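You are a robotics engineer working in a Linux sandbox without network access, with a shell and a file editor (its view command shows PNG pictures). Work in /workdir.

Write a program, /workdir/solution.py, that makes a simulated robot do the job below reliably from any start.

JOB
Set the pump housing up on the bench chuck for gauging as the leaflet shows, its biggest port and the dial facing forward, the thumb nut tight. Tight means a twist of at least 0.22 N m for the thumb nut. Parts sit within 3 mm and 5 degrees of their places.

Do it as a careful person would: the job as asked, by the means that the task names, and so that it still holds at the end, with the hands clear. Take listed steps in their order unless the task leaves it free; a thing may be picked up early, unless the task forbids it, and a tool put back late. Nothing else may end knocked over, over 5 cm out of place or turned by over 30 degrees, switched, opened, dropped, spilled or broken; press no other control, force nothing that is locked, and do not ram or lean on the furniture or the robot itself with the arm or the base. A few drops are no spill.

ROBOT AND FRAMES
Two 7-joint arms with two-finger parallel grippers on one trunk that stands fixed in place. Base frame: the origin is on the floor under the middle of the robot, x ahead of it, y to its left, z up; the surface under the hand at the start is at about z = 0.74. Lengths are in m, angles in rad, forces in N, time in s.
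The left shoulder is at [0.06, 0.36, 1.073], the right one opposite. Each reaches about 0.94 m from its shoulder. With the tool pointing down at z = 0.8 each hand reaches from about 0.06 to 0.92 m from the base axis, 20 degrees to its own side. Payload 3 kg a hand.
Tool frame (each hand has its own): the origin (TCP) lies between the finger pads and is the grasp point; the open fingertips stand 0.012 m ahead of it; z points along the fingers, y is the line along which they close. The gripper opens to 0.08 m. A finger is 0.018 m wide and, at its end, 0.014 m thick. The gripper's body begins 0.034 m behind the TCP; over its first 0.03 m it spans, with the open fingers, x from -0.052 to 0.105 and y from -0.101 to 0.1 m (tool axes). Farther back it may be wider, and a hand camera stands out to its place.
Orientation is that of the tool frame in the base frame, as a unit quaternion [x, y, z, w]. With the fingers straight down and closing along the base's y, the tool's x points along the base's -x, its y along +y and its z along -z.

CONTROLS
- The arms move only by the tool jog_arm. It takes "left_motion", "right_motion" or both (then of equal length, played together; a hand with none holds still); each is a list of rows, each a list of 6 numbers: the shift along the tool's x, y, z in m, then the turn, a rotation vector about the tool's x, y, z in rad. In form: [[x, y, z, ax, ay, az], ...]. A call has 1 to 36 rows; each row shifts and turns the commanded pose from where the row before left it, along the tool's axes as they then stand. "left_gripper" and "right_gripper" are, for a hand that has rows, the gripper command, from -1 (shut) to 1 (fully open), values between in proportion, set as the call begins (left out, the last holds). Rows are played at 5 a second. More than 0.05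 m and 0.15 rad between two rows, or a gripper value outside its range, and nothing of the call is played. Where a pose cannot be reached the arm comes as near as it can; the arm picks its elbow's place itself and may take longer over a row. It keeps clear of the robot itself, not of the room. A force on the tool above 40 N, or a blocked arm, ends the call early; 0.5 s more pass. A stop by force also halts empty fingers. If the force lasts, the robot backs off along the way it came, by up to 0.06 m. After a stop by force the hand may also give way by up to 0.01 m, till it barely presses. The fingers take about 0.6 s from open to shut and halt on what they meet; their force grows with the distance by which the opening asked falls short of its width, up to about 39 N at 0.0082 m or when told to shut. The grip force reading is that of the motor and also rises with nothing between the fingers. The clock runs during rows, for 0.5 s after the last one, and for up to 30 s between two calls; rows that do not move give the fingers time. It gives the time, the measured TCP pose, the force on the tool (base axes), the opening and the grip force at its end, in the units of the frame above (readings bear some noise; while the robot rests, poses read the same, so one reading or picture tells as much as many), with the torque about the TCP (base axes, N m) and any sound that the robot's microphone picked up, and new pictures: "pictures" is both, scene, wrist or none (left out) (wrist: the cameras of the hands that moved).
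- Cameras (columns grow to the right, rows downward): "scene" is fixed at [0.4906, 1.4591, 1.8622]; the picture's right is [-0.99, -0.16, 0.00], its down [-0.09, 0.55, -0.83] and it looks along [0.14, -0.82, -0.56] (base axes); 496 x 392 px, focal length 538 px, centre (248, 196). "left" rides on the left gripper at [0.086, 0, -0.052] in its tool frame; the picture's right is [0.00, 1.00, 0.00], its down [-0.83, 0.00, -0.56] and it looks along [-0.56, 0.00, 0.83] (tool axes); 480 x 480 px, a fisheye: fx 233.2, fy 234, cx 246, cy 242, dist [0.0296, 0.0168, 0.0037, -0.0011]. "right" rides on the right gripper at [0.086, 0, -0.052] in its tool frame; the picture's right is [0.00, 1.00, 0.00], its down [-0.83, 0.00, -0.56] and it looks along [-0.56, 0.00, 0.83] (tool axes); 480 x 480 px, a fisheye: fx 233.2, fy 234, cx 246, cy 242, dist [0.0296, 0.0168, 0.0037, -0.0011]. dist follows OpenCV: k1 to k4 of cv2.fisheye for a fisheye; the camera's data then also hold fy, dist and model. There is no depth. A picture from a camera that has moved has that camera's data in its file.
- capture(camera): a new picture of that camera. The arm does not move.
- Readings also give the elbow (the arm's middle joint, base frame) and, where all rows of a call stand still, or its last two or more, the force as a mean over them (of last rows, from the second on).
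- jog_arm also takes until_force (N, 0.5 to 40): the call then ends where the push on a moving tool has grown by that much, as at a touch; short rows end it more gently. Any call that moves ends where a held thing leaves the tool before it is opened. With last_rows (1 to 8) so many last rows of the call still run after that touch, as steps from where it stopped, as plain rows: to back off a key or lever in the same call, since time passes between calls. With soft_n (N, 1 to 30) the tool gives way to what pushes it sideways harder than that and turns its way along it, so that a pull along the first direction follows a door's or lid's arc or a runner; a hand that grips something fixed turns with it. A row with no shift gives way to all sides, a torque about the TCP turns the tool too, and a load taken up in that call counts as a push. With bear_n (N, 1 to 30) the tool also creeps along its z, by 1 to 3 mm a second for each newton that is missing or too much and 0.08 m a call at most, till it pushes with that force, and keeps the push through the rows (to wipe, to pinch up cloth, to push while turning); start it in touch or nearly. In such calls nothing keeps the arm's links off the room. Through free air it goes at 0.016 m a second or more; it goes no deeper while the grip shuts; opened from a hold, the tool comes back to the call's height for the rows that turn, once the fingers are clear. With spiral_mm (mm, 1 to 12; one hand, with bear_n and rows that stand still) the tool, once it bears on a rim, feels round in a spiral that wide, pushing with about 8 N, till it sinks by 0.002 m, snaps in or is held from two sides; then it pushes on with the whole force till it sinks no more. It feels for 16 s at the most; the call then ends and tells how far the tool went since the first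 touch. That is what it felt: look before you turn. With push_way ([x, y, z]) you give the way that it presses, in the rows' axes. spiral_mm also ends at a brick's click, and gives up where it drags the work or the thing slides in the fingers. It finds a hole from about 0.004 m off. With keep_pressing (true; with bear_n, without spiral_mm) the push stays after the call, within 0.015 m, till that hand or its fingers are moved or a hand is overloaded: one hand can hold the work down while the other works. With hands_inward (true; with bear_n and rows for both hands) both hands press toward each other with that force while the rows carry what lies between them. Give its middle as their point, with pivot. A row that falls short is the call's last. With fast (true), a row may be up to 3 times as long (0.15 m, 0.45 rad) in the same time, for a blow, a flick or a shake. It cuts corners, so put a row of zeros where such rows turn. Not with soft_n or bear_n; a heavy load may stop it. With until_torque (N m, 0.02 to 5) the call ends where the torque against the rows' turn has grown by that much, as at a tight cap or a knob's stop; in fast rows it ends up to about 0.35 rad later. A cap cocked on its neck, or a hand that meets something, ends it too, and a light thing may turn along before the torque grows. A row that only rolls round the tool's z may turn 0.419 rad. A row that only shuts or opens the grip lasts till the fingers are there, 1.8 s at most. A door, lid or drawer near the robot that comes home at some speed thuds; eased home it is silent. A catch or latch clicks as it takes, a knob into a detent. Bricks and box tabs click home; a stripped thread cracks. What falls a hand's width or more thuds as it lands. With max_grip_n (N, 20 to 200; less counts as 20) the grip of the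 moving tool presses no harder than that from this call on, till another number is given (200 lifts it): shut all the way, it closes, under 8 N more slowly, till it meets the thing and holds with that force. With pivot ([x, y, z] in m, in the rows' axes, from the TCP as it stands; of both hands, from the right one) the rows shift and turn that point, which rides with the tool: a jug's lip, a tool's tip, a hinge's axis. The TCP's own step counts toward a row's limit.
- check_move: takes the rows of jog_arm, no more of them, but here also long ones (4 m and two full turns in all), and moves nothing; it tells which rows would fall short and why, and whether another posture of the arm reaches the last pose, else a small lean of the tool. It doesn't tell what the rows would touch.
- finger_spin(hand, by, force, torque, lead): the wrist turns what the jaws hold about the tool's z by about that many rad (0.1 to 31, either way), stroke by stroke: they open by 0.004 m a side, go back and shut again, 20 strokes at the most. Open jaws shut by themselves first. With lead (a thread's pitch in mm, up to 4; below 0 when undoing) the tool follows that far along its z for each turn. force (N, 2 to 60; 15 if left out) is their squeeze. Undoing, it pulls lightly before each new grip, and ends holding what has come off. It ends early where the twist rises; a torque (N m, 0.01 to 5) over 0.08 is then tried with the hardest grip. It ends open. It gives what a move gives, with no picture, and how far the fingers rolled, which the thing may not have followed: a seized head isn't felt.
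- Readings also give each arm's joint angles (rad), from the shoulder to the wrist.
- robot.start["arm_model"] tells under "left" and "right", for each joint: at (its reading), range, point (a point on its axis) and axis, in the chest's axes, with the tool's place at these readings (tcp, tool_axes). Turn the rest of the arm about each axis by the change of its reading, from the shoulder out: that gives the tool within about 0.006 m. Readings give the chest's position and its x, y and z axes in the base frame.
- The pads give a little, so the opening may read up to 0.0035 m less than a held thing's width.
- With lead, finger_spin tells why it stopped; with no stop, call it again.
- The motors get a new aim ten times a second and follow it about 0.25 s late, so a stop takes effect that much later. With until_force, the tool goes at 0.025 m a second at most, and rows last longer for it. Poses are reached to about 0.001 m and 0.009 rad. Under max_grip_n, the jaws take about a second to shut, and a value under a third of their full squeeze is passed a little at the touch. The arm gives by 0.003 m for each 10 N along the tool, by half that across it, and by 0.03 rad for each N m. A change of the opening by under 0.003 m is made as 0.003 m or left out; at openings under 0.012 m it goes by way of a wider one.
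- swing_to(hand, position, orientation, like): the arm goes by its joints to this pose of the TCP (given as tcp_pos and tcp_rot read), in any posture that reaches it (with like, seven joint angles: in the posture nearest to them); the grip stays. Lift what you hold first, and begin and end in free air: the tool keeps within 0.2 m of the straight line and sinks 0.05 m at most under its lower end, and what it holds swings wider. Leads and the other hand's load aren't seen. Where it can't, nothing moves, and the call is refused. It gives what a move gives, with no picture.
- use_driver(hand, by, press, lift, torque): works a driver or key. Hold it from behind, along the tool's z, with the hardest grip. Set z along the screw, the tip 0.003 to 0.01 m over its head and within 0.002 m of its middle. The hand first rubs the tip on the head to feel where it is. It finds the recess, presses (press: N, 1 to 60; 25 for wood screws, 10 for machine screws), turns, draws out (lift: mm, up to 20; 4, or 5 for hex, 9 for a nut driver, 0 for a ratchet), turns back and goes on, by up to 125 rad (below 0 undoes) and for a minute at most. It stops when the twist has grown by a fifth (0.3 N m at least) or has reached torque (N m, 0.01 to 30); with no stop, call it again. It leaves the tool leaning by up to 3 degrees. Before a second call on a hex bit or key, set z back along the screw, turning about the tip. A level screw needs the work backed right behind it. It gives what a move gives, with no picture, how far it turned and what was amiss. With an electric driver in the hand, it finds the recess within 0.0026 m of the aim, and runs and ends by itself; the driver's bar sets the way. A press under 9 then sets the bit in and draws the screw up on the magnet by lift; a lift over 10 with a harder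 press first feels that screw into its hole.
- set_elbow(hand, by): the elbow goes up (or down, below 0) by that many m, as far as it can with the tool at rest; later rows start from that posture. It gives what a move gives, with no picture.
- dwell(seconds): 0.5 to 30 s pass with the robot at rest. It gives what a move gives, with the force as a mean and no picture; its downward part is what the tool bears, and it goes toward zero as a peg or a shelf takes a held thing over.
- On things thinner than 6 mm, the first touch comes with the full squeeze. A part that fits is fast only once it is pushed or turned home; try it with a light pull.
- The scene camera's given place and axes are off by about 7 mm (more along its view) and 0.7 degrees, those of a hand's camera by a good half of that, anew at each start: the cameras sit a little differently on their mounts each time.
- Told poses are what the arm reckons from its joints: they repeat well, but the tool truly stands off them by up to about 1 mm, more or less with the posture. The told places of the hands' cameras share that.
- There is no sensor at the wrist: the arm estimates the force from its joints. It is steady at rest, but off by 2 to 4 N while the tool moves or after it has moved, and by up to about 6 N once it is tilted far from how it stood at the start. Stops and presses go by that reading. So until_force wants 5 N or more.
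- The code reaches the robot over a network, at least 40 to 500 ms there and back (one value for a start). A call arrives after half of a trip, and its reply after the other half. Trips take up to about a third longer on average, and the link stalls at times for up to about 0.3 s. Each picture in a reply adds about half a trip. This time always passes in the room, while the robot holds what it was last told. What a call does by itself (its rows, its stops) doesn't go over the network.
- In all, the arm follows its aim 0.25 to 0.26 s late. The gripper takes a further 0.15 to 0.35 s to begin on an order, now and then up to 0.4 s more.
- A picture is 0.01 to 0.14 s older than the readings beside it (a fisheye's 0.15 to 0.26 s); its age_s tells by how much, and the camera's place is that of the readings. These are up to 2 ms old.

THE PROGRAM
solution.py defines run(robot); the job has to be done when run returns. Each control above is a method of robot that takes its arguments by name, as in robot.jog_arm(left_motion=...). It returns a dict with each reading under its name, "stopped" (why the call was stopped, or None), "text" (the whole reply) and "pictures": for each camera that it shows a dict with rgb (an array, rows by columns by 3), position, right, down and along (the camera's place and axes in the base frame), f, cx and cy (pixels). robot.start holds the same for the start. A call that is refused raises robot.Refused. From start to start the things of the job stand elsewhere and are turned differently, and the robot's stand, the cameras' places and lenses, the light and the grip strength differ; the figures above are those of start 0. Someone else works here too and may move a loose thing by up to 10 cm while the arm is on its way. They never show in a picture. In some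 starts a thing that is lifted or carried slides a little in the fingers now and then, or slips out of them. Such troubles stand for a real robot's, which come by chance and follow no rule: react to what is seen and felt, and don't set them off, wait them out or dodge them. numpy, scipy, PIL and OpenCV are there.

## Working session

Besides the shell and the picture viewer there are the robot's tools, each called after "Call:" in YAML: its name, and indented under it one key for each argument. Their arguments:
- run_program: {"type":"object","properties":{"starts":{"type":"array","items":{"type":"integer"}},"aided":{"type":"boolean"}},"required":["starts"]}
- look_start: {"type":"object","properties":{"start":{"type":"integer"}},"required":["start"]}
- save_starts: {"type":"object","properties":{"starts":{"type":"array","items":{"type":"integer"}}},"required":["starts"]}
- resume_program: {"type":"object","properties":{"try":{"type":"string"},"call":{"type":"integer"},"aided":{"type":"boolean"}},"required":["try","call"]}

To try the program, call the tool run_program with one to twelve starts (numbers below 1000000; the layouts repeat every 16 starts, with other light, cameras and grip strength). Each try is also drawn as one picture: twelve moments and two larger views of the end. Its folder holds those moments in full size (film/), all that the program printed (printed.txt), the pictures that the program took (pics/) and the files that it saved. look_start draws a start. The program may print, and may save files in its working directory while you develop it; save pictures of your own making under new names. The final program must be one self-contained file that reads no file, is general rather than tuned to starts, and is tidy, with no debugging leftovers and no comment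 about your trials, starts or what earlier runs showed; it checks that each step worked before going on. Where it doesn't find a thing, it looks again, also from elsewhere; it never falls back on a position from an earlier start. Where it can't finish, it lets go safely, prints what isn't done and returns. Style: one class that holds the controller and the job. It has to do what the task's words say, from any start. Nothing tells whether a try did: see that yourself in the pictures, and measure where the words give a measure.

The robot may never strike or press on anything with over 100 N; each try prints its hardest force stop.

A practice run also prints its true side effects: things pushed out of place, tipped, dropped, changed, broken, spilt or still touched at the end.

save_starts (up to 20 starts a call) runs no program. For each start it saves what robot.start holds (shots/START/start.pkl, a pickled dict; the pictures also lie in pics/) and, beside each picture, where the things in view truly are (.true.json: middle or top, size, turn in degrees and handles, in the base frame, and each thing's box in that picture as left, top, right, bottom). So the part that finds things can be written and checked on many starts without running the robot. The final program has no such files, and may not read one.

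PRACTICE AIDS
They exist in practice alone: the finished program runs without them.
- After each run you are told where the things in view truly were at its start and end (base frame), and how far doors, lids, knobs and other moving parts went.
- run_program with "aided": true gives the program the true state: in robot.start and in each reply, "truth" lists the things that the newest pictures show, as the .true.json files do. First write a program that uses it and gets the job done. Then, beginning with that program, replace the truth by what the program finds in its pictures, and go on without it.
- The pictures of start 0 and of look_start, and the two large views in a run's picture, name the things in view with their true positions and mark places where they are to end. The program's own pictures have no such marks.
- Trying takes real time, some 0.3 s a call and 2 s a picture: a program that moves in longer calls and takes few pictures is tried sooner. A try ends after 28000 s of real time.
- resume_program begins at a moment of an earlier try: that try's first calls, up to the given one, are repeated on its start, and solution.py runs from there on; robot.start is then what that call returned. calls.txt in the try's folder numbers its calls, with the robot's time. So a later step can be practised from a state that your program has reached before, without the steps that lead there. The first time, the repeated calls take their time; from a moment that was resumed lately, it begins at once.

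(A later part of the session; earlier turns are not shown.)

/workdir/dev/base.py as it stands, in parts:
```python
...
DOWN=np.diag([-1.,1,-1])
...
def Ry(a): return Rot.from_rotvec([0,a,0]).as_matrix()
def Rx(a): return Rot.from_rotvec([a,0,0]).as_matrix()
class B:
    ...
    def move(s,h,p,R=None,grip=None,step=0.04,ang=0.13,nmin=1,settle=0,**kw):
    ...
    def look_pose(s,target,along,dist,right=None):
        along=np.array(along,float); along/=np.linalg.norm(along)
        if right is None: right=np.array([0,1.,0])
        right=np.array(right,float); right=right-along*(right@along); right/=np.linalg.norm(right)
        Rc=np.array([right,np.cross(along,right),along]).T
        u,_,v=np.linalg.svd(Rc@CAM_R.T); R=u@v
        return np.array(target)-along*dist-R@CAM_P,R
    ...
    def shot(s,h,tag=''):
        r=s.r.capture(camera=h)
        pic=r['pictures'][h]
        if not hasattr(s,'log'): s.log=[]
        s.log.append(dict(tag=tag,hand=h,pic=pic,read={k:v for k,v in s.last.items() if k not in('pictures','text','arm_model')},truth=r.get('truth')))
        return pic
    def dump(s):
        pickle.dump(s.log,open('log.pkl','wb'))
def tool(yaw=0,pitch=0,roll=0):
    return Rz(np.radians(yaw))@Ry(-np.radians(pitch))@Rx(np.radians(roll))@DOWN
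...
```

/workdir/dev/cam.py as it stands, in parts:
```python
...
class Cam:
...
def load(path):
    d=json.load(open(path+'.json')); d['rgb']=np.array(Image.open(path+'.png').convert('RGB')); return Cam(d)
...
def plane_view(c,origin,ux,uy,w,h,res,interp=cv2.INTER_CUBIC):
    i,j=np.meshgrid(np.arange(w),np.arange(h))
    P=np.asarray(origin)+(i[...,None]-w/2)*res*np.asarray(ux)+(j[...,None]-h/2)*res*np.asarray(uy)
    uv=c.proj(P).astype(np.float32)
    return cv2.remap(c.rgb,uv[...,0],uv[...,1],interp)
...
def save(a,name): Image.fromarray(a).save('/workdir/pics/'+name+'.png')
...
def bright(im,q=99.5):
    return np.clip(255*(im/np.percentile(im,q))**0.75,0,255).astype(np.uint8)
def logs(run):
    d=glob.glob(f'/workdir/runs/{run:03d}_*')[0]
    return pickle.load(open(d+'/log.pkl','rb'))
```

```bash
cd /workdir; cat dev/edge.py; cat dev/e2.py; cat dev/g5.py
```

```text
import numpy as np, cv2, pickle, glob
from types import SimpleNamespace as NS
from scipy.spatial.transform import Rotation as Rot
from cam import save, mont, bright, logs
np.set_printoptions(suppress=True,precision=4,linewidth=200)
def frame(p=(0,0,0),R=None):
    T=np.eye(4); T[:3,3]=p
    if R is not None: T[:3,:3]=R
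    return T
def turn(*v): return Rot.from_rotvec(v).as_matrix()
def twist(v): return frame(v[:3],turn(*v[3:]))
def untwist(T): return np.r_[T[:3,3],Rot.from_matrix(T[:3,:3]).as_rotvec()]
def inv(T): return frame(-T[:3,:3].T@T[:3,3],T[:3,:3].T)
def app(T,P): return np.asarray(P)@T[:3,:3].T+T[:3,3]
def flat(x,y,z,deg): return frame((x,y,z),turn(0,0,np.radians(deg)))
def mkview(pic,hand=None,read=None):
    R=np.array([pic['right'],pic['down'],pic['along']],float).T
    u,_,v=np.linalg.svd(R)
    w=NS(hand=hand,told=frame(pic['position'],u@v),f=np.array([pic['f'],pic.get('fy',pic['f'])]),c=np.array([pic['cx'],pic['cy']],float),k=pic.get('dist'),rgb=pic['rgb'])
    w.img=cv2.GaussianBlur(pic['rgb'].astype(np.float32),(0,0),0.6)
    if read is not None:
        w.tool=frame(read[hand+'_tcp_pos'],Rot.from_quat(read[hand+'_tcp_rot']).as_matrix()); w.width=read[hand+'_width']
    return w
def project(w,q):
    r=np.hypot(q[...,0],q[...,1])+1e-12
    t=np.arctan2(r,q[...,2]); t2=t*t; k=w.k
    s=t*(1+t2*(k[0]+t2*(k[1]+t2*(k[2]+t2*k[3]))))/r
    return w.c+w.f*q[...,:2]*s[...,None]
def sample(img,uv):
    sh=uv.shape[:-1]; uv=uv.reshape(-1,sh[-1],2).astype(np.float32)
    return cv2.remap(img,uv[...,0],uv[...,1],cv2.INTER_CUBIC,borderMode=cv2.BORDER_REPLICATE).reshape(sh+img.shape[2:])
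# edges: rows of (P3, D3, dark3, tag)
class Model:
    def __init__(s): s.E=[]; s.solids=[]; s.cyl=[]; s.tags=[]
    def add(s,P,D,dark,tag):
        s.E.append(np.c_[P,D,dark]); s.tags+= [tag]*len(P)
    def line(s,a,b,n,dark=(0,0,0),tag='',trim=0.1):
        a,b=np.array(a,float),np.array(b,float); t=np.linspace(trim,1-trim,n)[:,None]
        s.add(a+t*(b-a),np.tile((b-a)/np.linalg.norm(b-a),(n,1)),np.tile(dark,(n,1)),tag)
    def circle(s,c,r,n,pol=0,tag='',a0=0,a1=360,T=None):
        a=np.radians(a0+(np.arange(n)+0.5)/n*(a1-a0)); o=np.c_[np.cos(a),np.sin(a),0*a]; d=np.c_[-o[:,1],o[:,0],0*a]
        if T is not None: o=o@T.T; d=d@T.T
        s.add(np.array(c)+r*o,d,pol*o,tag)
    def poly(s,xy,z,n,pol=0,tag='',skip=(),trim=0.1):
        for i in range(len(xy)):
            if i in skip: continue
            a,b=np.r_[xy[i],z],np.r_[xy[(i+1)%len(xy)],z]; d=(b-a)/np.linalg.norm(b-a)
            s.line(a,b,n[i] if np.ndim(n) else n,pol*np.array([d[1],-d[0],0]),tag,trim)
    def prism(s,xy,z0,z1,T=None):
        xy=np.array(xy,float); d=np.roll(xy,-1,0)-xy; n=np.c_[d[:,1],-d[:,0]]; n/=np.linalg.norm(n,axis=1)[:,None]
        A=np.r_[np.c_[n,0*n[:,0],(n*xy).sum(1)],[[0,0,1,z1],[0,0,-1,-z0]]]
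        if T is not None:
            A[:,:3]=A[:,:3]@T[:3,:3].T; A[:,3]+=A[:,:3]@T[:3,3]
        s.solids.append(A)
    def round(s,x,y,r,z0,z1,T=None):
        a=np.arange(20)*np.pi/10; s.prism(np.c_[x+r*np.cos(a),y+r*np.sin(a)],z0,z1,T)
    def sil(s,a,b,r,n,tag=''): s.cyl.append((np.array(a,float),np.array(b,float),r,n,tag))
    def edges(s,eye):
        E=list(s.E); tags=list(s.tags)
        for a,b,r,n,tag in s.cyl:
            d=(b-a)/np.linalg.norm(b-a); v=eye-a; v=v-d*(v@d); L=np.linalg.norm(v); v=v/L; c=min(r/L,0.99)
            for sg in (1,-1):
                o=r*(c*v+sg*np.sqrt(1-c*c)*np.cross(d,v)); t=np.linspace(0,1,n)[:,None]
                E.append(np.c_[a+o+t*(b-a),np.tile(d,(n,1)),np.zeros((n,3))]); tags+=[tag]*n
        return np.concatenate(E),np.array(tags)
def rect(x0,x1,y0,y1): return np.array([[x0,y0],[x1,y0],[x1,y1],[x0,y1]],float)
def hidden(solids,P,eye,grow=-0.0003):
    out=np.zeros(len(P),bool); D=eye-P
    for A in solids:
        num=A[:,3]+grow-P@A[:,:3].T; den=D@A[:,:3].T
        den=np.where(abs(den)<1e-12,1e-12,den); t=num/den
        lo=np.maximum(np.where(den<0,t,-1e9).max(1),0); hi=np.minimum(np.where(den>0,t,1e9).min(1),1)
        out|=lo<hi
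    return out
HAND=Model(); HAND.prism(rect(-0.033,0.033,-0.11,0.11),-0.12,-0.032)
def fingers(width):
    m=Model()
    for sg in (1,-1):
        a,b=sorted((sg*(width/2),sg*(width/2+0.015)))
        m.prism(rect(-0.0095,0.0095,a,b),-0.009,0.012)
        a,b=sorted((sg*(width/2+0.006),sg*(width/2+0.027)))
        m.prism(rect(-0.011,0.011,a,b),-0.04,-0.007)
    return m.solids+HAND.solids
def measure(w,Tc,model,T,reach,Ttool=None,others=(),own=True):
    """Tc camera pose, T model pose; returns idx, normal, target offset, weight"""
    M=inv(Tc)@T; eye=inv(M)[:3,3]
    E,tags=model.edges(eye); P=E[:,:3]
    ok=~hidden(model.solids,P,eye)
    if Ttool is not None:
        X=inv(Ttool)@T
        ok&=~hidden(fingers(w.width),app(X,P),app(X,eye),0.0015)
    for m,To in others:
        X=inv(To)@T; ok&=~hidden(m.solids,app(X,P),app(X,eye),0.001)
    uv=project(w,app(M,P)); t=project(w,app(M,P+1e-4*E[:,3:6]))-uv
    L=np.linalg.norm(t,axis=1); t/=L[:,None]+1e-12; n=np.c_[-t[:,1],t[:,0]]
    pol=np.sign(((project(w,app(M,P+1e-4*E[:,6:9]))-uv)*n).sum(1).round(9))
    ok&=(np.linalg.norm(uv-w.c,axis=1)<255)&(uv.min(1)>5)&(uv.max(1)<474)
    idx=np.nonzero(ok)[0]; uv,t,n,pol=uv[idx],t[idx],n[idx],pol[idx]
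    if len(idx)==0: return None
    s=np.arange(-reach-1,reach+1.01,0.5)
    prof=sum(sample(w.img,uv[:,None]+s[None,:,None]*n[:,None]+k*t[:,None]) for k in (-1,0,1))/3
    g=prof[:,2:]-prof[:,:-2]; lvl=prof.mean((1,2))[:,None]+15
    mag=np.linalg.norm(g,axis=2)/1.732/lvl
    mag=np.where((pol[:,None]==0)|(g.sum(2)*pol[:,None]<0),mag,0)
    s=s[1:-1]
    pk=(mag[:,1:-1]>=mag[:,:-2])&(mag[:,1:-1]>mag[:,2:])
    sc=np.where(pk,mag[:,1:-1]*np.exp(-0.5*(s[1:-1]/(0.7*reach))**2),0)
    j=sc.argmax(1)+1; i=np.arange(len(j)); a,b,c=mag[i,j-1],mag[i,j],mag[i,j+1]
    off=s[j]+0.25*(a-c)/np.minimum(a-2*b+c,-1e-9)
    wt=np.where(sc.max(1)>0,np.clip((b-0.015)/0.06,0,1),0)
    off=np.where(wt>0,off,0)
    return NS(idx=idx,n=n,uv=uv,goal=(uv*n).sum(1)+off,wt=wt,off=off,tags=tags[idx])
def resid(w,Tc,model,T,m):
    M=inv(Tc)@T; E,_=model.edges(inv(M)[:3,3])
    return (project(w,app(M,E[m.idx,:3]))*m.n).sum(1)-m.goal
def overlay(w,ms,scale=4,pad=12,size=None):
    uv=np.concatenate([m.uv for m in ms]); lo=np.maximum(uv.min(0)-pad,0).astype(int); hi=np.minimum(uv.max(0)+pad,480).astype(int)
    if size: scale=size/max(hi-lo)
    im=cv2.resize(bright(w.rgb[lo[1]:hi[1],lo[0]:hi[0]]),None,fx=scale,fy=scale,interpolation=cv2.INTER_CUBIC)
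    for m in ms:
        for p,n,o,k in zip(m.uv,m.n,m.off,m.wt):
            a=(p-lo+0.5)*scale-0.5; b=(p+n*o-lo+0.5)*scale-0.5
            if k>0: cv2.line(im,tuple((a*16).astype(int)),tuple((b*16).astype(int)),(255,255,0),1,cv2.LINE_AA,4)
            cv2.circle(im,tuple((a*16).astype(int)),22,(255,0,255) if k>0.3 else (0,255,255),-1,cv2.LINE_AA,4)
    return im
def bundle(par,free,items,sched,verbose=True):
    """items(par)-> list of (view,Tc,model,T,Ttool). par: dict of floats"""
    for reach,sig in sched:
        it=items(par); ms=[measure(w,Tc,mo,T,reach,Tt) for w,Tc,mo,T,Tt in it]
        keep=[i for i,m in enumerate(ms) if m is not None]
        def f(p):
            it=items(p); return np.concatenate([resid(*it[i][:4],ms[i]) for i in keep])
        wt=np.concatenate([ms[i].wt for i in keep])
        r0=f(par); J=[]
        for k in free:
            p=dict(par); p[k]+=1e-5; J.append((f(p)-r0)/1e-5)
        J=np.array(J).T; d=np.zeros(len(free))
        pri=np.array([1/free[k]**2 for k in free])
        for _ in range(6):
            r=r0+J@d; ww=wt/(1+(r/sig)**2)
            H=J.T@(J*ww[:,None])+np.diag(pri)
            d=np.linalg.solve(H,-J.T@(ww*r0))
        for k,x in zip(free,d): par[k]+=x
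        r=r0+J@d
    sd=np.sqrt(np.diag(np.linalg.inv(H)))*0.5
    if verbose:
        print('n',len(r),'median |r|',np.median(abs(r[wt>0.3])).round(3))
        print('  '.join(f'{k}={par[k]*1e3:.2f}({s*1e3:.2f})' for k,s in zip(free,sd)))
    it=items(par); return it,[measure(w,Tc,mo,T,2.5,Tt) for w,Tc,mo,T,Tt in it]
def tagstats(ms):
    ms=[m for m in ms if m is not None]
    t=np.concatenate([m.tags for m in ms]); o=np.concatenate([m.off for m in ms]); w=np.concatenate([m.wt for m in ms])
    for k in sorted(set(t)):
        s=t==k; g=s&(w>0.3)
        print('   %-10s n=%4d found=%.2f med|off|=%.2f  in0.7=%.2f'%(k,s.sum(),g.sum()/s.sum(),np.median(abs(o[g])) if g.any() else 0,(g&(abs(o)<0.7)).sum()/s.sum()))
def views(run):
    out=[]
    for e in logs(run):
        w=mkview(e['pic'],e['hand'],e['read']); w.tag=e['tag']; w.truth=e.get('truth'); out.append(w)
    return out
def six(p,k): return twist(np.array([p[k+a] for a in ('x','y','z','a','b','c')]))
def add6(par,k,v=(0,)*6):
    for a,x in zip('xyzabc',v): par[k+a]=x
def free6(k,sp=0.01,sr=0.03): return {k+a:(sp if a in 'xyz' else sr) for a in 'xyzabc'}
def run(robot):
    b=B(robot)
    BL=np.array([0.856,0.267,0.74]);BR=np.array([0.86,-0.155,0.74]);TL=np.array([0.998,0.267,1.002])
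    u=BR-BL; v=TL-BL; n=np.cross(v,u); n/=np.linalg.norm(n)
    if n[0]<0:n=-n
    print(n)
    b.move('left',[0.75,0.2,1.1],Ry(-0.5)@DOWN)
    for fu,fv,d in ((0.15,0.74,0.125),(0.37,0.74,0.125),(0.45,0.74,0.125),(0.4,0.5,0.125),(0.2,0.5,0.125),(0.25,0.28,0.125)):
        p,R=b.look_pose(BL+fu*u+fv*v,n,d,-u)
        b.move('left',p,R,settle=3)
        r=b.snap('left')
    print(r['truth'])
    b.move('left',[0.75,0.2,1.0],DOWN)
    # chuck
    for p,yaw in (([0.80,0.09,0.90],0),([0.78,0.07,0.84],0),([0.75,0.02,0.85],-1.2),([0.75,0.04,0.83],-1.57)):
        b.move('left',p,Rz(yaw)@DOWN,settle=3); b.snap('left')
    b.move('left',[0.75,0.15,0.9],DOWN)
    # jaw
    for p,yaw in (([0.607,0.191,0.80],0),([0.66,0.191,0.80],0),([0.607,0.191,0.80],-1.5),([0.607,0.191,0.80],1.0)):
        b.move('left',p,Rz(yaw)@DOWN,settle=3); b.snap('left')
    b.move('left',[0.65,0.3,0.95],DOWN)
    # housing
    H=np.array([0.809,0.391,0.79])
    for yaw,el,d in ((0,1.3,0.17),(0,0.7,0.2),(0.8,0.7,0.2),(1.5,0.7,0.2),(-0.8,0.7,0.2),(-1.5,0.7,0.2)):
        al=Rz(yaw)@np.array([np.cos(el),0,-np.sin(el)])
        p,R=b.look_pose(H,al,d,Rz(yaw)@np.array([0,1,0]))
        b.move('left',p,R,settle=3); b.snap('left')
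    b.move('left',[0.55,0.3,1.1],DOWN)
    # right side
    for p,yaw in (([0.637,-0.133,0.86],0),([0.68,-0.16,0.86],0),([0.729,-0.242,0.87],0),([0.742,-0.356,0.88],0),([0.76,-0.29,0.87],0.2),([0.80,-0.29,0.89],1.5)):
        b.move('right',p,Rz(yaw)@DOWN,settle=3); b.snap('right')
    b.move('right',[0.7,-0.25,1.06],DOWN)
    for p,yaw in (([0.75,-0.07,1.04],0),([0.75,-0.07,1.03],1.0),([0.82,-0.07,1.05],0.0)):
        b.move('right',p,Rz(yaw)@DOWN,settle=3); b.snap('right')
from g3 import *
import sys
par=pickle.load(open('par2.pkl','rb'))
add6(par,'L',(0.00024,0.0025,0.0015,-0.0014,0.0031,-0.0037)); add6(par,'R',(-0.00166,0.0024,-0.0077,0.0069,0.0061,0.0039))
def jaw(p):
    m=Model(); w=p['w']; h=p['h']; x0=p['x0']; x1=p['x1']; x2=p['x2']
    xy=np.array([[x0,-w],[x1,-w],[x2,0],[x1,w],[x0,w]])
    m.poly(xy,h,[10,3,3,10,6],0,'top'); m.poly(xy,0,[10,3,3,10,6],0,'foot'); m.prism(xy,0,h)
    for a in xy: m.line([*a,0],[*a,h],4,tag='side',trim=0.2)
    for x in (-0.009,0.009): m.circle([x,0,h],p['hr'],12,-1,'hole')
    a=np.radians([-1,-0.5,0,0.5,1])*p['na']*1000; cx=0.037
    n=np.r_[np.c_[cx-p['nr']*np.cos(a),-p['nr']*np.sin(a)],[[p['nx'],-p['ny']],[p['nx'],p['ny']]]]
    m.poly(n,p['nh'],[2,2,2,2,3,2,3],0,'nose',trim=0.25); m.prism(n,h,p['nh'])
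    for a in n[[0,4]]: m.line([*a,h],[*a,p['nh']],4,tag='noseside',trim=0.2)
    return m
def housing(p):
    m=Model(); h=p['h']
    m.circle([0,0,h],p['ri'],48,0,'bore')
    for k in range(5):
        a=p[f'a{k}']; r=p[f'r{k}']
        m.circle([r*np.cos(a),r*np.sin(a),h],p['hr'],8,-1,'hole')
    A=np.degrees([p[f'a{k}'] for k in range(5)]); A=np.r_[A,A[0]+360]
    for a,b in zip(A[:-1],A[1:]):
        if b-a>40: m.circle([0,0,h],p['ro'],10,0,'rim',a+14,b-14)
    return m
def nut(p):
    m=Model(); h=p['h']
    m.circle([0,0,h],p['hr'],12,-1,'hole'); m.circle([0,0,h],p['r'],36,0,'rim'); m.circle([0,0,p['z0']],p['r'],36,0,'low'); m.round(0,0,p['r'],p['z0'],h)
    m.sil([0,0,p['z0']+0.002],[0,0,h-0.002],p['rs'],5,'side'); m.circle([0,0,0],p['rc'],20,0,'collar'); m.round(0,0,p['rc'],0,h)
    return m
def arm(p):
    m=Model(); h=p['h']; w=p['w']; xy=rect(p['x0'],p['x1'],-w,w)
    for z,tag in ((h,'top'),(0,'foot')):
        m.poly(xy,z,[20,4,20,4],0,tag,skip=(1,3),trim=0.05); m.poly(xy,z,[20,4,20,4],0,tag,skip=(0,2),trim=0.25)
    m.prism(xy,0,h)
    s=p['so']; m.poly(rect(-s,s,-s,s),h,4,1,'sqout',trim=0.2)
    s=p['si']; m.poly(rect(-s,s,-s,s),h-0.001,4,-1,'sqin',trim=0.2)
    m.solids[0][4,3]-=0.001
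    m.circle([p['hx'],0,h],p['hr'],10,0,'hole')
    return m
def disc(p):
    m=Model()
    m.circle([0,0,p['h']],p['r'],40,0,'top'); m.circle([0,0,0],p['r0'],40,0,'foot'); m.round(0,0,p['r'],0,p['h'])
    m.circle([0,0,p['H']],p['st'],16,0,'cap'); m.sil([0,0,p['h']+0.005],[0,0,p['H']-0.003],p['s'],10,'stem'); m.round(0,0,p['s'],0,p['H'])
    return m
FACE=turn(0,np.pi/2,0)
def dial(p):
    m=Model(); z=p['z']
    m.circle([-p['f'],0,z],p['ri'],36,1,'face',T=FACE); m.circle([-p['f2'],0,z],p['ro'],36,-1,'bezel',T=FACE,a0=-90,a1=90); m.circle([-p['f3'],0,z],p['ro'],24,-1,'bezel2',T=FACE,a0=100,a1=260)
    m.circle([p['b'],0,z],p['rb'],36,0,'back',T=FACE)
    m.round(0,0,0.027,-0.009,0.011,frame((0,0,z),FACE))
    m.sil([0,0,z+0.03],[0,0,z+0.036],p['cr'],3,'cap'); m.circle([0,0,z+p['ch']],p['ct'],8,0,'captop')
    return m
def run(fn,ids,g,pose,free,name,fix=()):
    p=dict(par); p.update(g); add6(p,'O',(*pose[:3],0,0,np.radians(pose[3])))
    def it(q):
        m=fn(q); return [(V[i],cam(V[i],q),m,six(q,'O'),V[i].tool) for i in ids]
    F={k:.01 if k!='Oc' else .1 for k in free}
    bundle(p,F,it,[(6,2),(4,1.5)],False)
    its,ms=bundle(p,{**F,**{k:(.05 if k[0]=='a' else .003) for k in g if k not in fix}},it,[(5,2),(4,1),(3,1),(3,.7),(2.5,.5)])
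    tagstats(ms)
    return [overlay(i[0],[m],size=470) for i,m in zip(its,ms) if m is not None]
if __name__=='__main__':
    a=run(jaw,range(15,23),dict(w=0.0105,h=0.016,x0=-0.018,x1=0.026,x2=0.032,hr=0.004,nr=0.017,na=0.032,nx=0.029,ny=0.003,nh=0.028),(0.6695,0.2245,0.74,111),['Ox','Oy','Oz','Oc'],'jaw')
    b=run(nut,range(38,42),dict(h=0.028,hr=0.0045,r=0.0165,z0=0.01,rs=0.017,rc=0.01),(0.686,-0.30,0.74,0),['Ox','Oy'],'nut')
    c=run(arm,range(42,46),dict(h=0.014,w=0.013,x0=-0.015,x1=0.112,so=0.008,si=0.0065,hx=0.097,hr=0.005),(0.6385,-0.2404,0.74,61),['Ox','Oy','Oc'],'arm')
    mont(a+b+c,4,'a')
    a=run(disc,range(46,49),dict(h=0.014,r=0.0365,r0=0.0365,H=0.07,st=0.011,s=0.011),(0.617,-0.054,0.74,0),['Ox','Oy'],'disc')
    b=run(dial,range(49,54),dict(z=0.08,f=0.0105,ri=0.026,f2=0.01,f3=0.004,ro=0.0285,b=0.012,rb=0.027,cr=0.004,ch=0.039,ct=0.0035),(0.81,-0.248,0.74,35),['Ox','Oy','Oc'],'dial')
    mont(a+b,4,'b')
    w=V[26]; T=cam(w,par)
    from cam import Cam, top
    for i in (26,30):
        w=V[i]; T=cam(w,par); n=700; g=(np.mgrid[:n,:n].transpose(1,2,0)-n/2)*0.0002
        P=np.dstack([0.766-g[...,0],0.37-g[...,1],0*g[...,0]+0.828])
        save(bright(sample(w.rgb,project(w,app(inv(T),P)))),f'c{i}')
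```

```bash
cd /workdir; cat dev/g1.py dev/g2.py dev/g3.py dev/g4.py; ls shots/0 shots/0/pics; cat shots/0/pics/*left*.true.json | head -80
```

```text
from edge import *
V=views(4)
def chuck(p):
    m=Model(); zt=p['zt']
    for k in range(3):
        R=turn(0,0,np.pi+k*2*np.pi/3)[:2,:2]
        xy=rect(p['mi'],0.053,-p['mw'],p['mw'])@R.T
        m.poly(xy,zt,[10,1,10,6],-1,'master',skip=(1,))
        c=-R@[p['sr'],0]; m.circle([*c,zt],p['ss'],8,0,'screw')
        for r in (0.027,0.045):
            c=R@[r,0]; m.round(*c,0.0035,zt,zt+0.01)
    m.circle([0,0,zt],p['br'],48,0,'body')
    m.circle([0,0,p['fz']],p['fr'],48,0,'flange')
    m.round(0,0,p['br'],0,zt); m.round(0,0,p['fr'],0,p['fz'])
    xy=rect(-p['px'],p['px'],-p['py0'],p['py1'])
    m.poly(xy,p['pz'],16,0,'plate'); m.prism(xy,0,p['pz'])
    m.poly(xy,0,16,0,'foot')
    m.round(0,-0.1,0.0135,0,0.23); m.round(0,-0.1,0.018,0,0.035)
    return m
par=dict(zt=0.075,mi=0.014,mw=0.01,sr=0.039,ss=0.004,br=0.055,fz=0.028,fr=0.075,px=0.08,py0=0.122,py1=0.085,pz=0.016)
add6(par,'L'); add6(par,'R'); add6(par,'C',(0.753,0.015,0.74,0,0,0))
use=[5,6,7,8,9,10,12,13,14]
def items(p):
    m=chuck(p)
    return [(V[i],V[i].told@six(p,'L'),m,six(p,'C'),V[i].tool) for i in use]
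if __name__=='__main__':
    it,ms=bundle(par,{'Cx':.01,'Cy':.01,'Cc':.05},items,[(10,4),(8,3)])
    it,ms=bundle(par,{**free6('L'),'Cx':.01,'Cy':.01,'Cz':.01,'Cc':.05},items,[(8,3),(6,2),(5,2)])
    mont([overlay(i[0],[m],size=640) for i,m in zip(it,ms)],3,'a')
from g1 import *
par.update(zt=0.069,mi=0.012,px=0.085,py0=0.135,py1=0.09,pz=0.012,fz=0.022,Cx=0.759,Cy=0.0204,Cc=-0.022,Ly=-0.003,Lz=0.004,La=-0.02)
G=dict(zt=.01,mi=.01,mw=.01,sr=.01,ss=.01,br=.01,fz=.01,fr=.01,px=.01,py0=.01,py1=.01,pz=.01)
it,ms=bundle(par,{**free6('L'),'Cx':.01,'Cy':.01,'Cc':.05,**G},items,[(8,3),(6,2),(5,2),(4,1),(3,1),(3,.7),(2.5,.5)])
tagstats(ms)
mont([overlay(i[0],[m],size=640) for i,m in zip(it,ms)],3,'a')
pickle.dump(par,open('par.pkl','wb'))
# per view pose residual
for i in use:
    p=dict(par)
    bundle(p,free6('C'),lambda q:[(V[i],V[i].told@six(q,'L'),chuck(q),six(q,'C'),V[i].tool)],[(3,1),(2.5,.5),(2,.5)],False)
    print(i,np.array([p['C'+a]-par['C'+a] for a in 'xyzabc'])*[1e3,1e3,1e3,57.3,57.3,57.3])
# tool based
N={h:np.mean([untwist(inv(w.tool)@w.told) for w in V if w.hand==h],0) for h in('left','right')}
def items2(p):
    m=chuck(p)
    return [(V[i],V[i].tool@twist(N['left'])@six(p,'L'),m,six(p,'C'),V[i].tool) for i in use]
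it,ms=bundle(par,{**free6('L'),'Cx':.01,'Cy':.01,'Cc':.05,**G},items2,[(4,1),(3,1),(3,.7),(2.5,.5)])
tagstats(ms)
from g1 import *
par=pickle.load(open('par.pkl','rb'))
NOM=frame((0.086,0,-0.052),np.array([[0,1,0],[-np.cos(np.radians(34.2)),0,-np.sin(np.radians(34.2))],[-np.sin(np.radians(34.2)),0,np.cos(np.radians(34.2))]]).T)
def cam(w,p): return w.tool@NOM@six(p,'L' if w.hand=='left' else 'R')
def chuck2(p):
    m=chuck(p); zt=p['zt']
    for k in range(3):
        R=turn(0,0,np.pi+k*2*np.pi/3)[:2,:2]
        for r in (p['r1'],p['r2']):
            c=R@[r,0]; m.sil([*c,zt+0.003],[*c,zt+0.007],p['pr'],3,'pin'); m.circle([*c,zt+p['ph']],p['pt'],8,0,'pintop')
    for x in (1,-1):
        for y in (p['by1'],-p['by0']):
            m.circle([x*p['bx'],y,p['bz']],p['bs'],10,-1,'bolt'); m.round(x*p['bx'],y,0.006,p['pz'],p['pz']+0.006)
    m.solids=[A for A in m.solids if not (len(A)==22 and (abs(A[0,3]-A[10,3])>0.01 and A[20,3]>0.07))]
    return m
def post(p):
    m=Model(); y=-p['py']; z=p['tz']
    m.sil([0,y,z-0.07],[0,y,z-0.004],p['tr'],12,'shaft'); m.circle([0,y,z],p['tq'],24,0,'shoulder'); m.round(0,y,p['tq'],0,z)
    s=p['sq']; xy=rect(-s,s,y-s,y+s)
    m.poly(xy,z,4,0,'sqfoot',trim=0.2); m.prism(xy,z,z+p['sh'])
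    for a in xy: m.line([*a,z],[*a,z+p['sh']],4,tag='sqside',trim=0.25)
    s=p['s2']; m.poly(rect(-s,s,y-s,y+s),z+p['sh2'],4,0,'sqtop',trim=0.2)
    m.sil([0,y,z+0.015],[0,y,z+0.026],p['dr'],5,'stud'); m.circle([0,y,z+p['dh']],p['dt'],10,0,'studtop'); m.round(0,y,0.0035,z,z+p['dh'])
    return m
def pads(p,width):
    m=Model()
    for sg in (1,-1):
        a,b=sg*(width/2+p['fa']),sg*(width/2+p['fb'])
        x=p['fx']
        m.line([x,a,p['f1']],[x,b,p['f1']],5,(0,0,-1),'tip',0.2)
        m.line([-x,a,p['f0']],[-x,b,p['f0']],5,(1,0,0),'heel',0.2)
        m.line([x,b,p['f0']],[x,b,p['f1']],8,(0,-sg,0),'back',0.15)
        m.line([x,b,p['f0']],[-x,b,p['f0']],6,(0,-sg,0),'top',0.15)
    return m
par.update(r1=0.027,r2=0.045,pr=0.003,ph=0.01,pt=0.0025,bx=0.07,by1=0.075,by0=0.115,bz=0.0165,bs=0.0075,py=0.1,tz=0.222,tr=0.0125,tq=0.012,sq=0.006,sh=0.011,s2=0.005,sh2=0.012,dr=0.004,dh=0.03,dt=0.0033,
  fa=0,fb=0.0095,fx=0.0088,f1=0.0112,f0=-0.007,Cx=0.76,Cy=0.02,Cc=0,zt=0.0735,pz=0.0155,fz=0.029)
add6(par,'L',(0,0.0034,0.0015,0,0.003,-0.004)); add6(par,'R')
G=dict(zt=.01,mi=.01,mw=.01,sr=.01,ss=.01,br=.01,fz=.01,fr=.01,px=.01,py0=.01,py1=.01,pz=.01)
G2={k:.005 for k in 'r1 r2 pr ph pt bx by1 by0 bz bs'.split()}
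def it_l(p):
    m=chuck2(p); return [(V[i],cam(V[i],p),m,six(p,'C'),V[i].tool) for i in use]
def it_r(p):
    m=chuck2(p); return [(V[i],cam(V[i],p),m,six(p,'C'),V[i].tool) for i in (38,39,42,46,47,48,54,55,56,57,58,59,60)]
def it_p(p):
    m=post(p); return [(V[i],cam(V[i],p),m,six(p,'C'),V[i].tool) for i in (54,55,56,57,58,59,60)]
def it_f(p,ids=(0,1,2,3,4,33,34,35,36,37)):
    return [(V[i],cam(V[i],p),pads(p,V[i].width),V[i].tool,None) for i in ids]
if __name__=='__main__':
    bundle(par,{**free6('L'),'Cx':.01,'Cy':.01,'Cz':.01,'Cc':.05},it_l,[(6,2),(4,1),(3,1)])
    it,ms=bundle(par,{**free6('L'),'Cx':.01,'Cy':.01,'Cc':.05,**G,**G2},it_l,[(5,2),(4,1),(3,1),(3,.7),(2.5,.5)])
    tagstats(ms)
    mont([overlay(i[0],[m],size=640) for i,m in zip(it,ms)][1:7],3,'a')
    it,ms=bundle(par,free6('R'),it_r,[(8,3),(6,2),(5,2),(4,1),(3,1),(3,.7),(2.5,.5)])
    tagstats(ms)
    it,ms=bundle(par,{k:.005 for k in 'py tz'.split()},it_p,[(6,2),(4,1),(3,1)])
    it,ms=bundle(par,{k:.005 for k in 'py tz tr tq sq s2 sh2 dr dh dt'.split()},it_p,[(4,1),(3,1),(3,.7),(2.5,.5)])
    tagstats(ms)
    ims=[overlay(i[0],[m],size=480) for i,m in zip(it,ms)]
    it,ms=bundle(par,{k:.005 for k in 'fb fx f1 f0'.split()},it_f,[(6,2),(4,1),(3,1),(3,.7),(2.5,.5)])
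    tagstats(ms)
    ims+=[overlay(i[0],[m],size=480) for i,m in zip(it,ms)][1::2]
    mont(ims,4,'b')
    pickle.dump(par,open('par2.pkl','wb'))
import g3
from g3 import *
par=pickle.load(open('par2.pkl','rb'))
ids=(38,39,42,46,47,48,54,55,56,57,58,59,60)
add6(par,'D'); add6(par,'E')
for mode in ('tcp','told'):
    def base(w): return w.tool@NOM if mode=='tcp' else w.told
    for hand,k,d,idl in (('left','L','E',use),('right','R','D',ids)):
        def it(p):
            m=chuck2(p); mp=post(p); C=frame((0.76,0.02,0.74))@six(p,d)
            return [(V[i],base(V[i])@six(p,k),m,C,V[i].tool) for i in idl]+[(V[i],base(V[i])@six(p,k),mp,C,V[i].tool) for i in idl if i>=54]
        p=dict(par)
        print(mode,hand)
        _,ms=bundle(p,{**free6(k),**free6(d),**({'py':.01,'tz':.01} if hand=='right' else {})},it,[(4,1),(3,1),(3,.7),(2.5,.5)])
        print('   master med',np.median(np.concatenate([abs(m.off[(m.tags=='master')&(m.wt>0.3)]) for m in ms if m is not None])))
shots/0:
pics
start.pkl

shots/0/pics:
000_left.json
000_left.png
000_left.true.json
000_right.json
000_right.png
000_right.true.json
000_scene.json
000_scene.png
000_scene.true.json
{"time_s": 0.0, "things": [{"name": "top jaw", "centre": [0.648, 0.136, 0.754], "size": [0.05, 0.021, 0.028], "yaw": -103.0, "tilt": 0, "foot_top_z": [0.74, 0.768], "box": [200, 176, 227, 194]}, {"name": "top jaw", "centre": [0.645, 0.24, 0.754], "size": [0.05, 0.021, 0.028], "yaw": -100.0, "tilt": 0, "foot_top_z": [0.74, 0.768], "box": [253, 174, 279, 192]}, {"name": "top jaw", "centre": [0.829, 0.204, 0.754], "size": [0.05, 0.021, 0.028], "yaw": -87.0, "tilt": 0, "foot_top_z": [0.74, 0.768], "box": [237, 251, 258, 264]}, {"name": "pump housing", "centre": [0.637, 0.36, 0.784], "size": [0.127, 0.127, 0.088], "yaw": -83.0, "tilt":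 0, "foot_top_z": [0.74, 0.828], "box": [297, 152, 369, 223]}, {"name": "setting disc", "centre": [0.607, -0.072, 0.775], "size": [0.073, 0.073, 0.07], "yaw": -71.0, "tilt": 0, "foot_top_z": [0.74, 0.81], "box": [95, 151, 134, 191]}, {"name": "gauge arm", "centre": [0.696, -0.225, 0.747], "size": [0.127, 0.026, 0.014], "yaw": -65.0, "tilt": 0, "foot_top_z": [0.74, 0.754], "box": [58, 195, 93, 227]}, {"name": "dial gauge", "centre": [0.802, -0.271, 0.802], "size": [0.057, 0.023, 0.113], "yaw": -81.0, "tilt": 0, "foot_top_z": [0.745, 0.859], "box": [49, 254, 71, 277]}, {"name": "thumb nut", "centre": [0.665, -0.365, 0.754], "size": [0.034, 0.034, 0.028], "yaw": -125.0, "tilt": 0, "foot_top_z": [0.74, 0.768], "box": [24, 199, 38, 215]}]}
```

View /workdir/pics/leaf0.png

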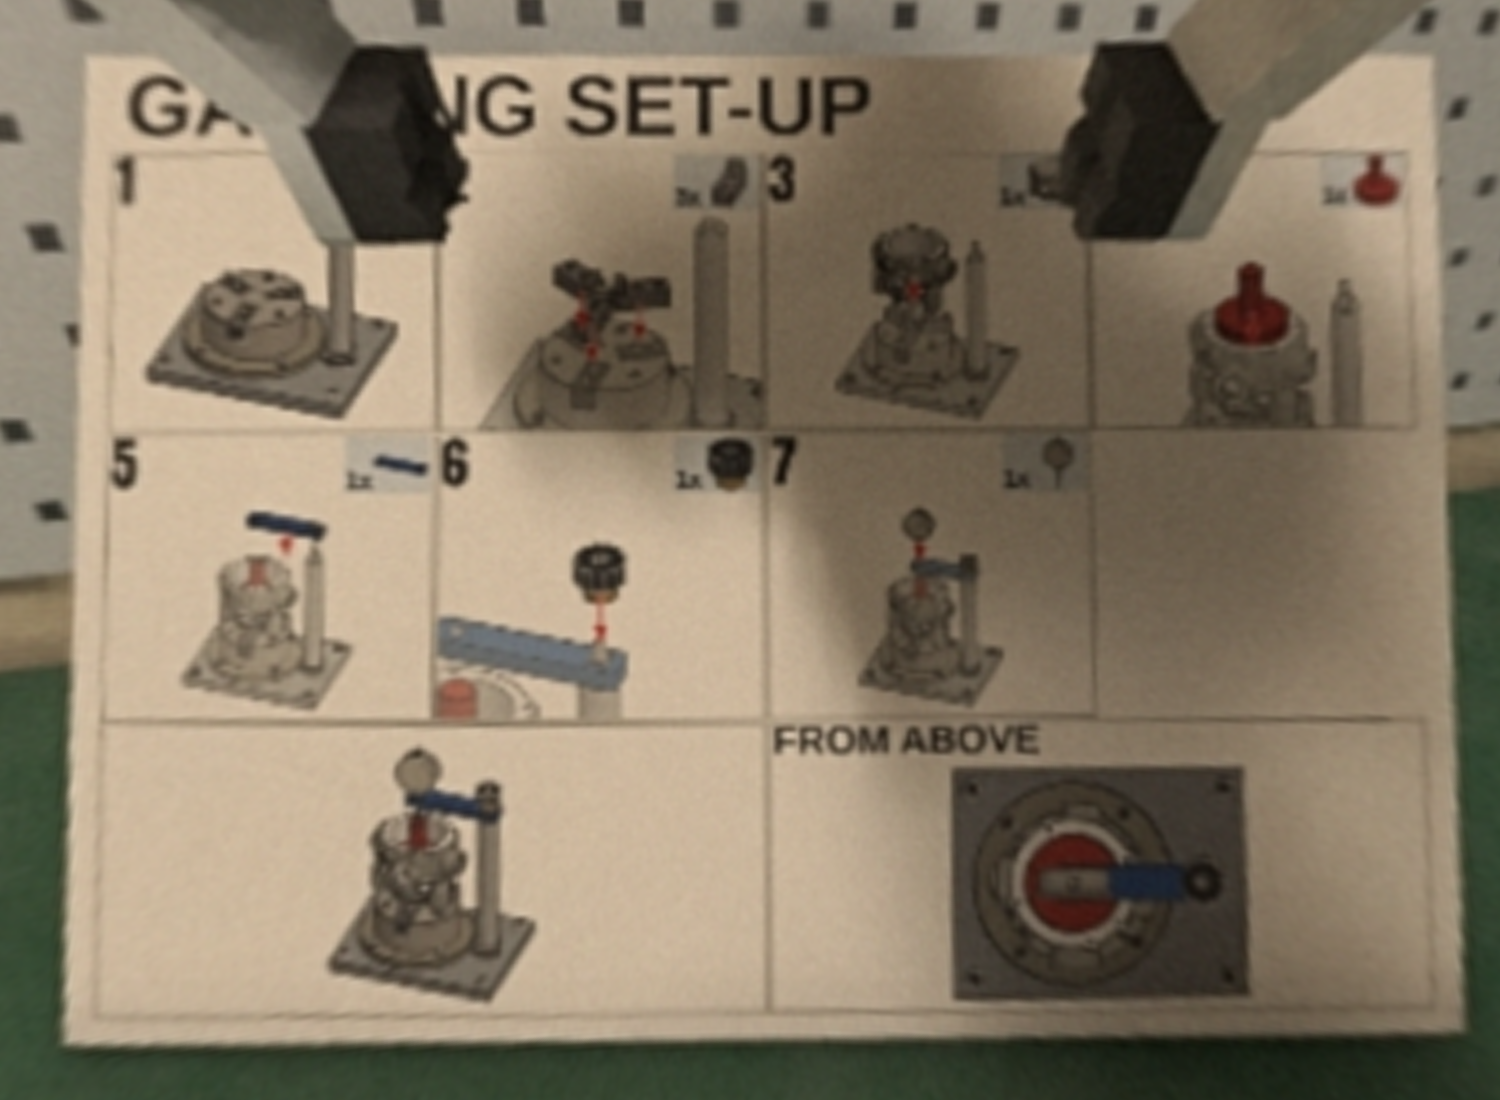

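View /workdir/start0/pics/000_left.png

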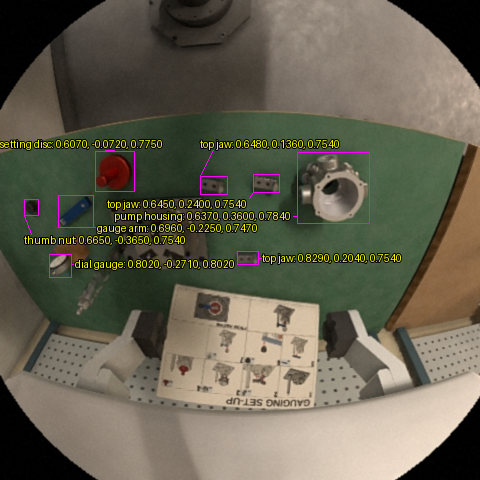

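```bash
cd /workdir; cat > dev/e4.py <<'EOF'
def run(robot):
    b=B(robot)
    BL=np.array([0.966,0.433,0.74]);BR=np.array([0.884,0.030,0.74])
    u=BR-BL; back=np.array([-u[1],u[0],0]); back/=np.linalg.norm(back)
    v=back*0.14+np.array([0,0,0.262]); n=np.cross(v,u); n/=np.linalg.norm(n)
    if n[0]<0:n=-n
    print(n,back)
    b.move('left',[0.75,0.2,1.05],Ry(-0.5)@DOWN)
    for fu,fv,d in ((0.73,0.3,0.16),(0.73,0.17,0.135),(0.73,0.17,0.122),(0.72,0.2,0.12),(0.74,0.22,0.12),(0.70,0.24,0.119),(0.76,0.19,0.12),(0.73,0.26,0.119)):
        p,R=b.look_pose(BL+fu*u+fv*v,n,d,-u)
        b.move('left',p,R,settle=3,until_force=12)
        b.shot('left','leaf')
    b.move('left',[0.75,0.2,1.0],DOWN)
    b.dump()
EOF
cat dev/base.py dev/e4.py > solution.py; python3 -c "
import json
for h in ('left','right'):
  for t in json.load(open(f'shots/13/pics/000_{h}.true.json'))['things']: print(t['name'],t['centre'],t['yaw'])"
```

```text
top jaw [0.601, 0.142, 0.754] -105.0
top jaw [0.662, 0.134, 0.754] -79.0
top jaw [0.744, 0.14, 0.754] -95.0
pump housing [0.747, 0.359, 0.784] -69.0
setting disc [0.612, -0.055, 0.775] -92.0
gauge arm [0.746, -0.19, 0.747] -85.0
dial gauge [0.826, -0.243, 0.802] -94.0
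thumb nut [0.665, -0.198, 0.754] -80.0
top jaw [0.601, 0.142, 0.754] -105.0
top jaw [0.662, 0.134, 0.754] -79.0
top jaw [0.744, 0.14, 0.754] -95.0
pump housing [0.747, 0.359, 0.784] -69.0
setting disc [0.612, -0.055, 0.775] -92.0
gauge arm [0.746, -0.19, 0.747] -85.0
dial gauge [0.826, -0.243, 0.802] -94.0
thumb nut [0.665, -0.198, 0.754] -80.0
```

Call:
run_program:
  starts: [13]
  aided: true

```text
start 13: the program ran to its end; ended at 24 s after 18 calls; force stops 0; side effects: none; picture: runs/005_start13/film.png
truly, at the start (base frame, m): top jaw middle [0.601, 0.142, 0.754], turned -105.0 degrees; top jaw middle [0.662, 0.134, 0.754], turned -79.0 degrees; top jaw middle [0.744, 0.14, 0.754], turned -95.0 degrees; pump housing middle [0.747, 0.359, 0.784], turned -69.0 degrees; setting disc middle [0.612, -0.055, 0.775], turned -92.0 degrees; gauge arm middle [0.746, -0.19, 0.747], turned -85.0 degrees; dial gauge middle [0.826, -0.243, 0.802], turned -94.0 degrees; thumb nut middle [0.665, -0.198, 0.754], turned -80.0 degrees
truly, at the end (base frame, m): top jaw middle [0.601, 0.142, 0.754], turned -105.0 degrees; top jaw middle [0.662, 0.134, 0.754], turned -79.0 degrees; top jaw middle [0.744, 0.14, 0.754], turned -95.0 degrees; pump housing middle [0.747, 0.359, 0.784], turned -69.0 degrees; setting disc middle [0.612, -0.055, 0.775], turned -92.0 degrees; gauge arm middle [0.746, -0.19, 0.747], turned -85.0 degrees; dial gauge middle [0.826, -0.243, 0.802], turned -94.0 degrees; thumb nut middle [0.665, -0.198, 0.754], turned -80.0 degrees; leaflet middle [1.022, 0.211, 0.873], turned -102.0 degrees
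[ 0.86427026 -0.17585648 -0.47128698] [ 0.97992056 -0.1993883   0.        ]
move left [0.75 0.2  1.05] err mm [-0.8 -0.7  0.5] deg [0.11 0.16 0.03] F [0.2, -2.4, 0.0] w 0.0799 None t 2.2
move left [0.9073 0.1386 0.8879] err mm [ 0.5  0.7 -0.1] deg [ 0.06 -0.13  0.17] F [0.2, -1.8, 0.4] w 0.0799 None t 12.8
move left [0.9111 0.1378 0.8421] err mm [-0.1 -0.5 -0.4] deg [ 0.07 -0.01 -0.3 ] F [0.4, -0.9, 0.3] w 0.0799 None t 15.9
move left [0.9223 0.1355 0.8359] err mm [-3.5  1.1  3.5] deg [-0.02 -0.12  0.03] F [0.7, -3.0, 0.3] w 0.0799 None t 16.9
move left [0.929  0.1384 0.8428] err mm [-10.2  -2.   -4.7] deg [ 0.06 -0.13  0.17] F [0.8, -2.8, 0.1] w 0.0799 None t 17.8
move left [0.9301 0.1297 0.8481] err mm [-11.1   6.7  -7.4] deg [ 0.07 -0.01  0.17] F [0.7, -2.8, 0.7] w 0.0799 None t 18.7
move left [0.937  0.1451 0.8529] err mm [-17.7  -8.2 -11.9] deg [ 0.06 -0.13  0.17] F [1.3, -3.1, -0.3] w 0.0799 None t 19.6
move left [0.9243 0.1225 0.8402] err mm [-5.5 13.1  0.7] deg [ 0.07 -0.01  0.17] F [0.4, -2.2, -0.6] w 0.0799 None t 20.4
move left [0.9373 0.1325 0.8581] err mm [-17.7   3.  -15.2] deg [-0.4  -0.22 -0.42] F [0.2, -1.1, -0.2] w 0.0799 None t 21.5
move left [0.75 0.2  1.  ] err mm [-0.6 -1.  -0.8] deg [ 0.   -0.11  0.57] F [0.1, -2.6, -1.5] w 0.0799 None t 23.8
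```

```bash
cd /workdir/dev; python3 -c "
from cam import *
L=logs(5)
BL=np.array([0.966,0.433,0.74]);BR=np.array([0.884,0.030,0.74])
u=BR-BL; back=np.array([-u[1],u[0],0]); back/=np.linalg.norm(back)
v=back*0.14+np.array([0,0,0.262])
P=BL+0.73*u+0.17*v
ims=[]
for e in L[1:8]:
    c=Cam(e['pic']); ims.append(plane_view(c,P,u/np.linalg.norm(u),-v/np.linalg.norm(v),1000,900,0.0001).astype(np.float32))
ref=ims[1]; acc=[]
for im in ims:
    W=np.eye(2,3,dtype=np.float32)
    _,W=cv2.findTransformECC(ref.mean(2)[150:800,150:800],im.mean(2)[150:800,150:800],W,cv2.MOTION_TRANSLATION)
    acc.append(cv2.warpAffine(im,W,(1000,900),flags=cv2.INTER_CUBIC|cv2.WARP_INVERSE_MAP))
m=np.mean(acc[1:],0); m=m+1.2*(m-cv2.GaussianBlur(m,(0,0),7))
save(bright(np.clip(m,0,255)),'a')
"
```

```text
(no output)
```

View /workdir/pics/a.png

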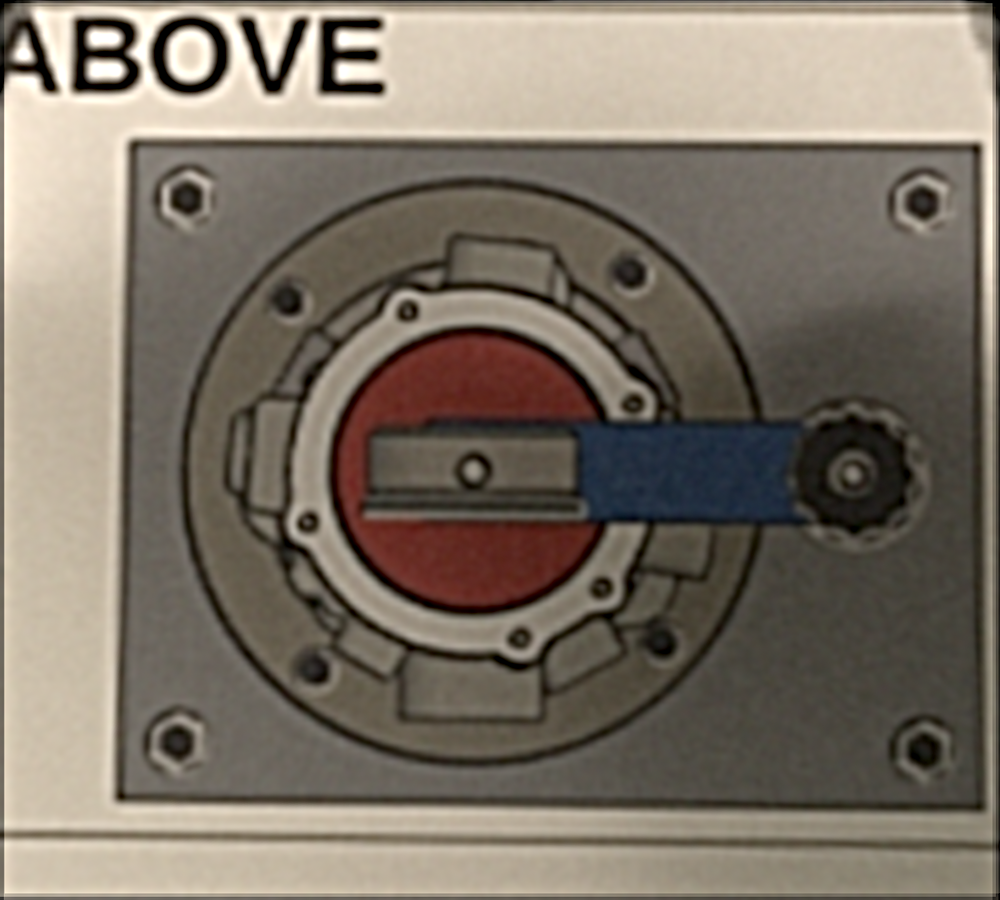

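```bash
cd /workdir; cat > dev/e5.py <<'EOF'
import time
def run(robot):
    b=B(robot)
    print(robot.start['arm_model'])
    P=np.array([0.55,0.12,1.0])
    b.move('left',P,DOWN)
    p,R=b.look_pose(P+[0,0,0.07],[0,0.97,-0.2],0.30,[-1,0,0])
    print(p,R)
    b.move('right',p,R,settle=3)
    for yaw in (0,-90,-170,90):
        b.move('left',P,tool(yaw/2)); b.move('left',P,tool(yaw),settle=3); b.shot('right','side'); b.move('left',P,tool(yaw/2))
    b.move('left',P,DOWN)
    for yaw in (0,-60):
        b.move('left',P+[0,0,0.07],Rx(-1.45)@tool(yaw),settle=3); b.shot('right','front')
    b.move('left',P,DOWN)
    r=robot.check_move(left_motion=[[0,0,0,0,0,1.5],[0,0,0,0,0,1.5],[0,0,0,0,0,1.5]]); print(r)
    r=robot.check_move(left_motion=[[0,0,0,0,0,-1.5],[0,0,0,0,0,-1.5]]); print(r)
    r=robot.check_move(left_motion=[[-0.2,0,0,0,0,0],[-0.2,0,0,0,0,0]]); print(r)
    r=robot.check_move(left_motion=[[-0.1,0,0,0,0,0]]); print(r)
    b.dump()
EOF
cat dev/base.py dev/e5.py > solution.py
```

```text
(no output)
```

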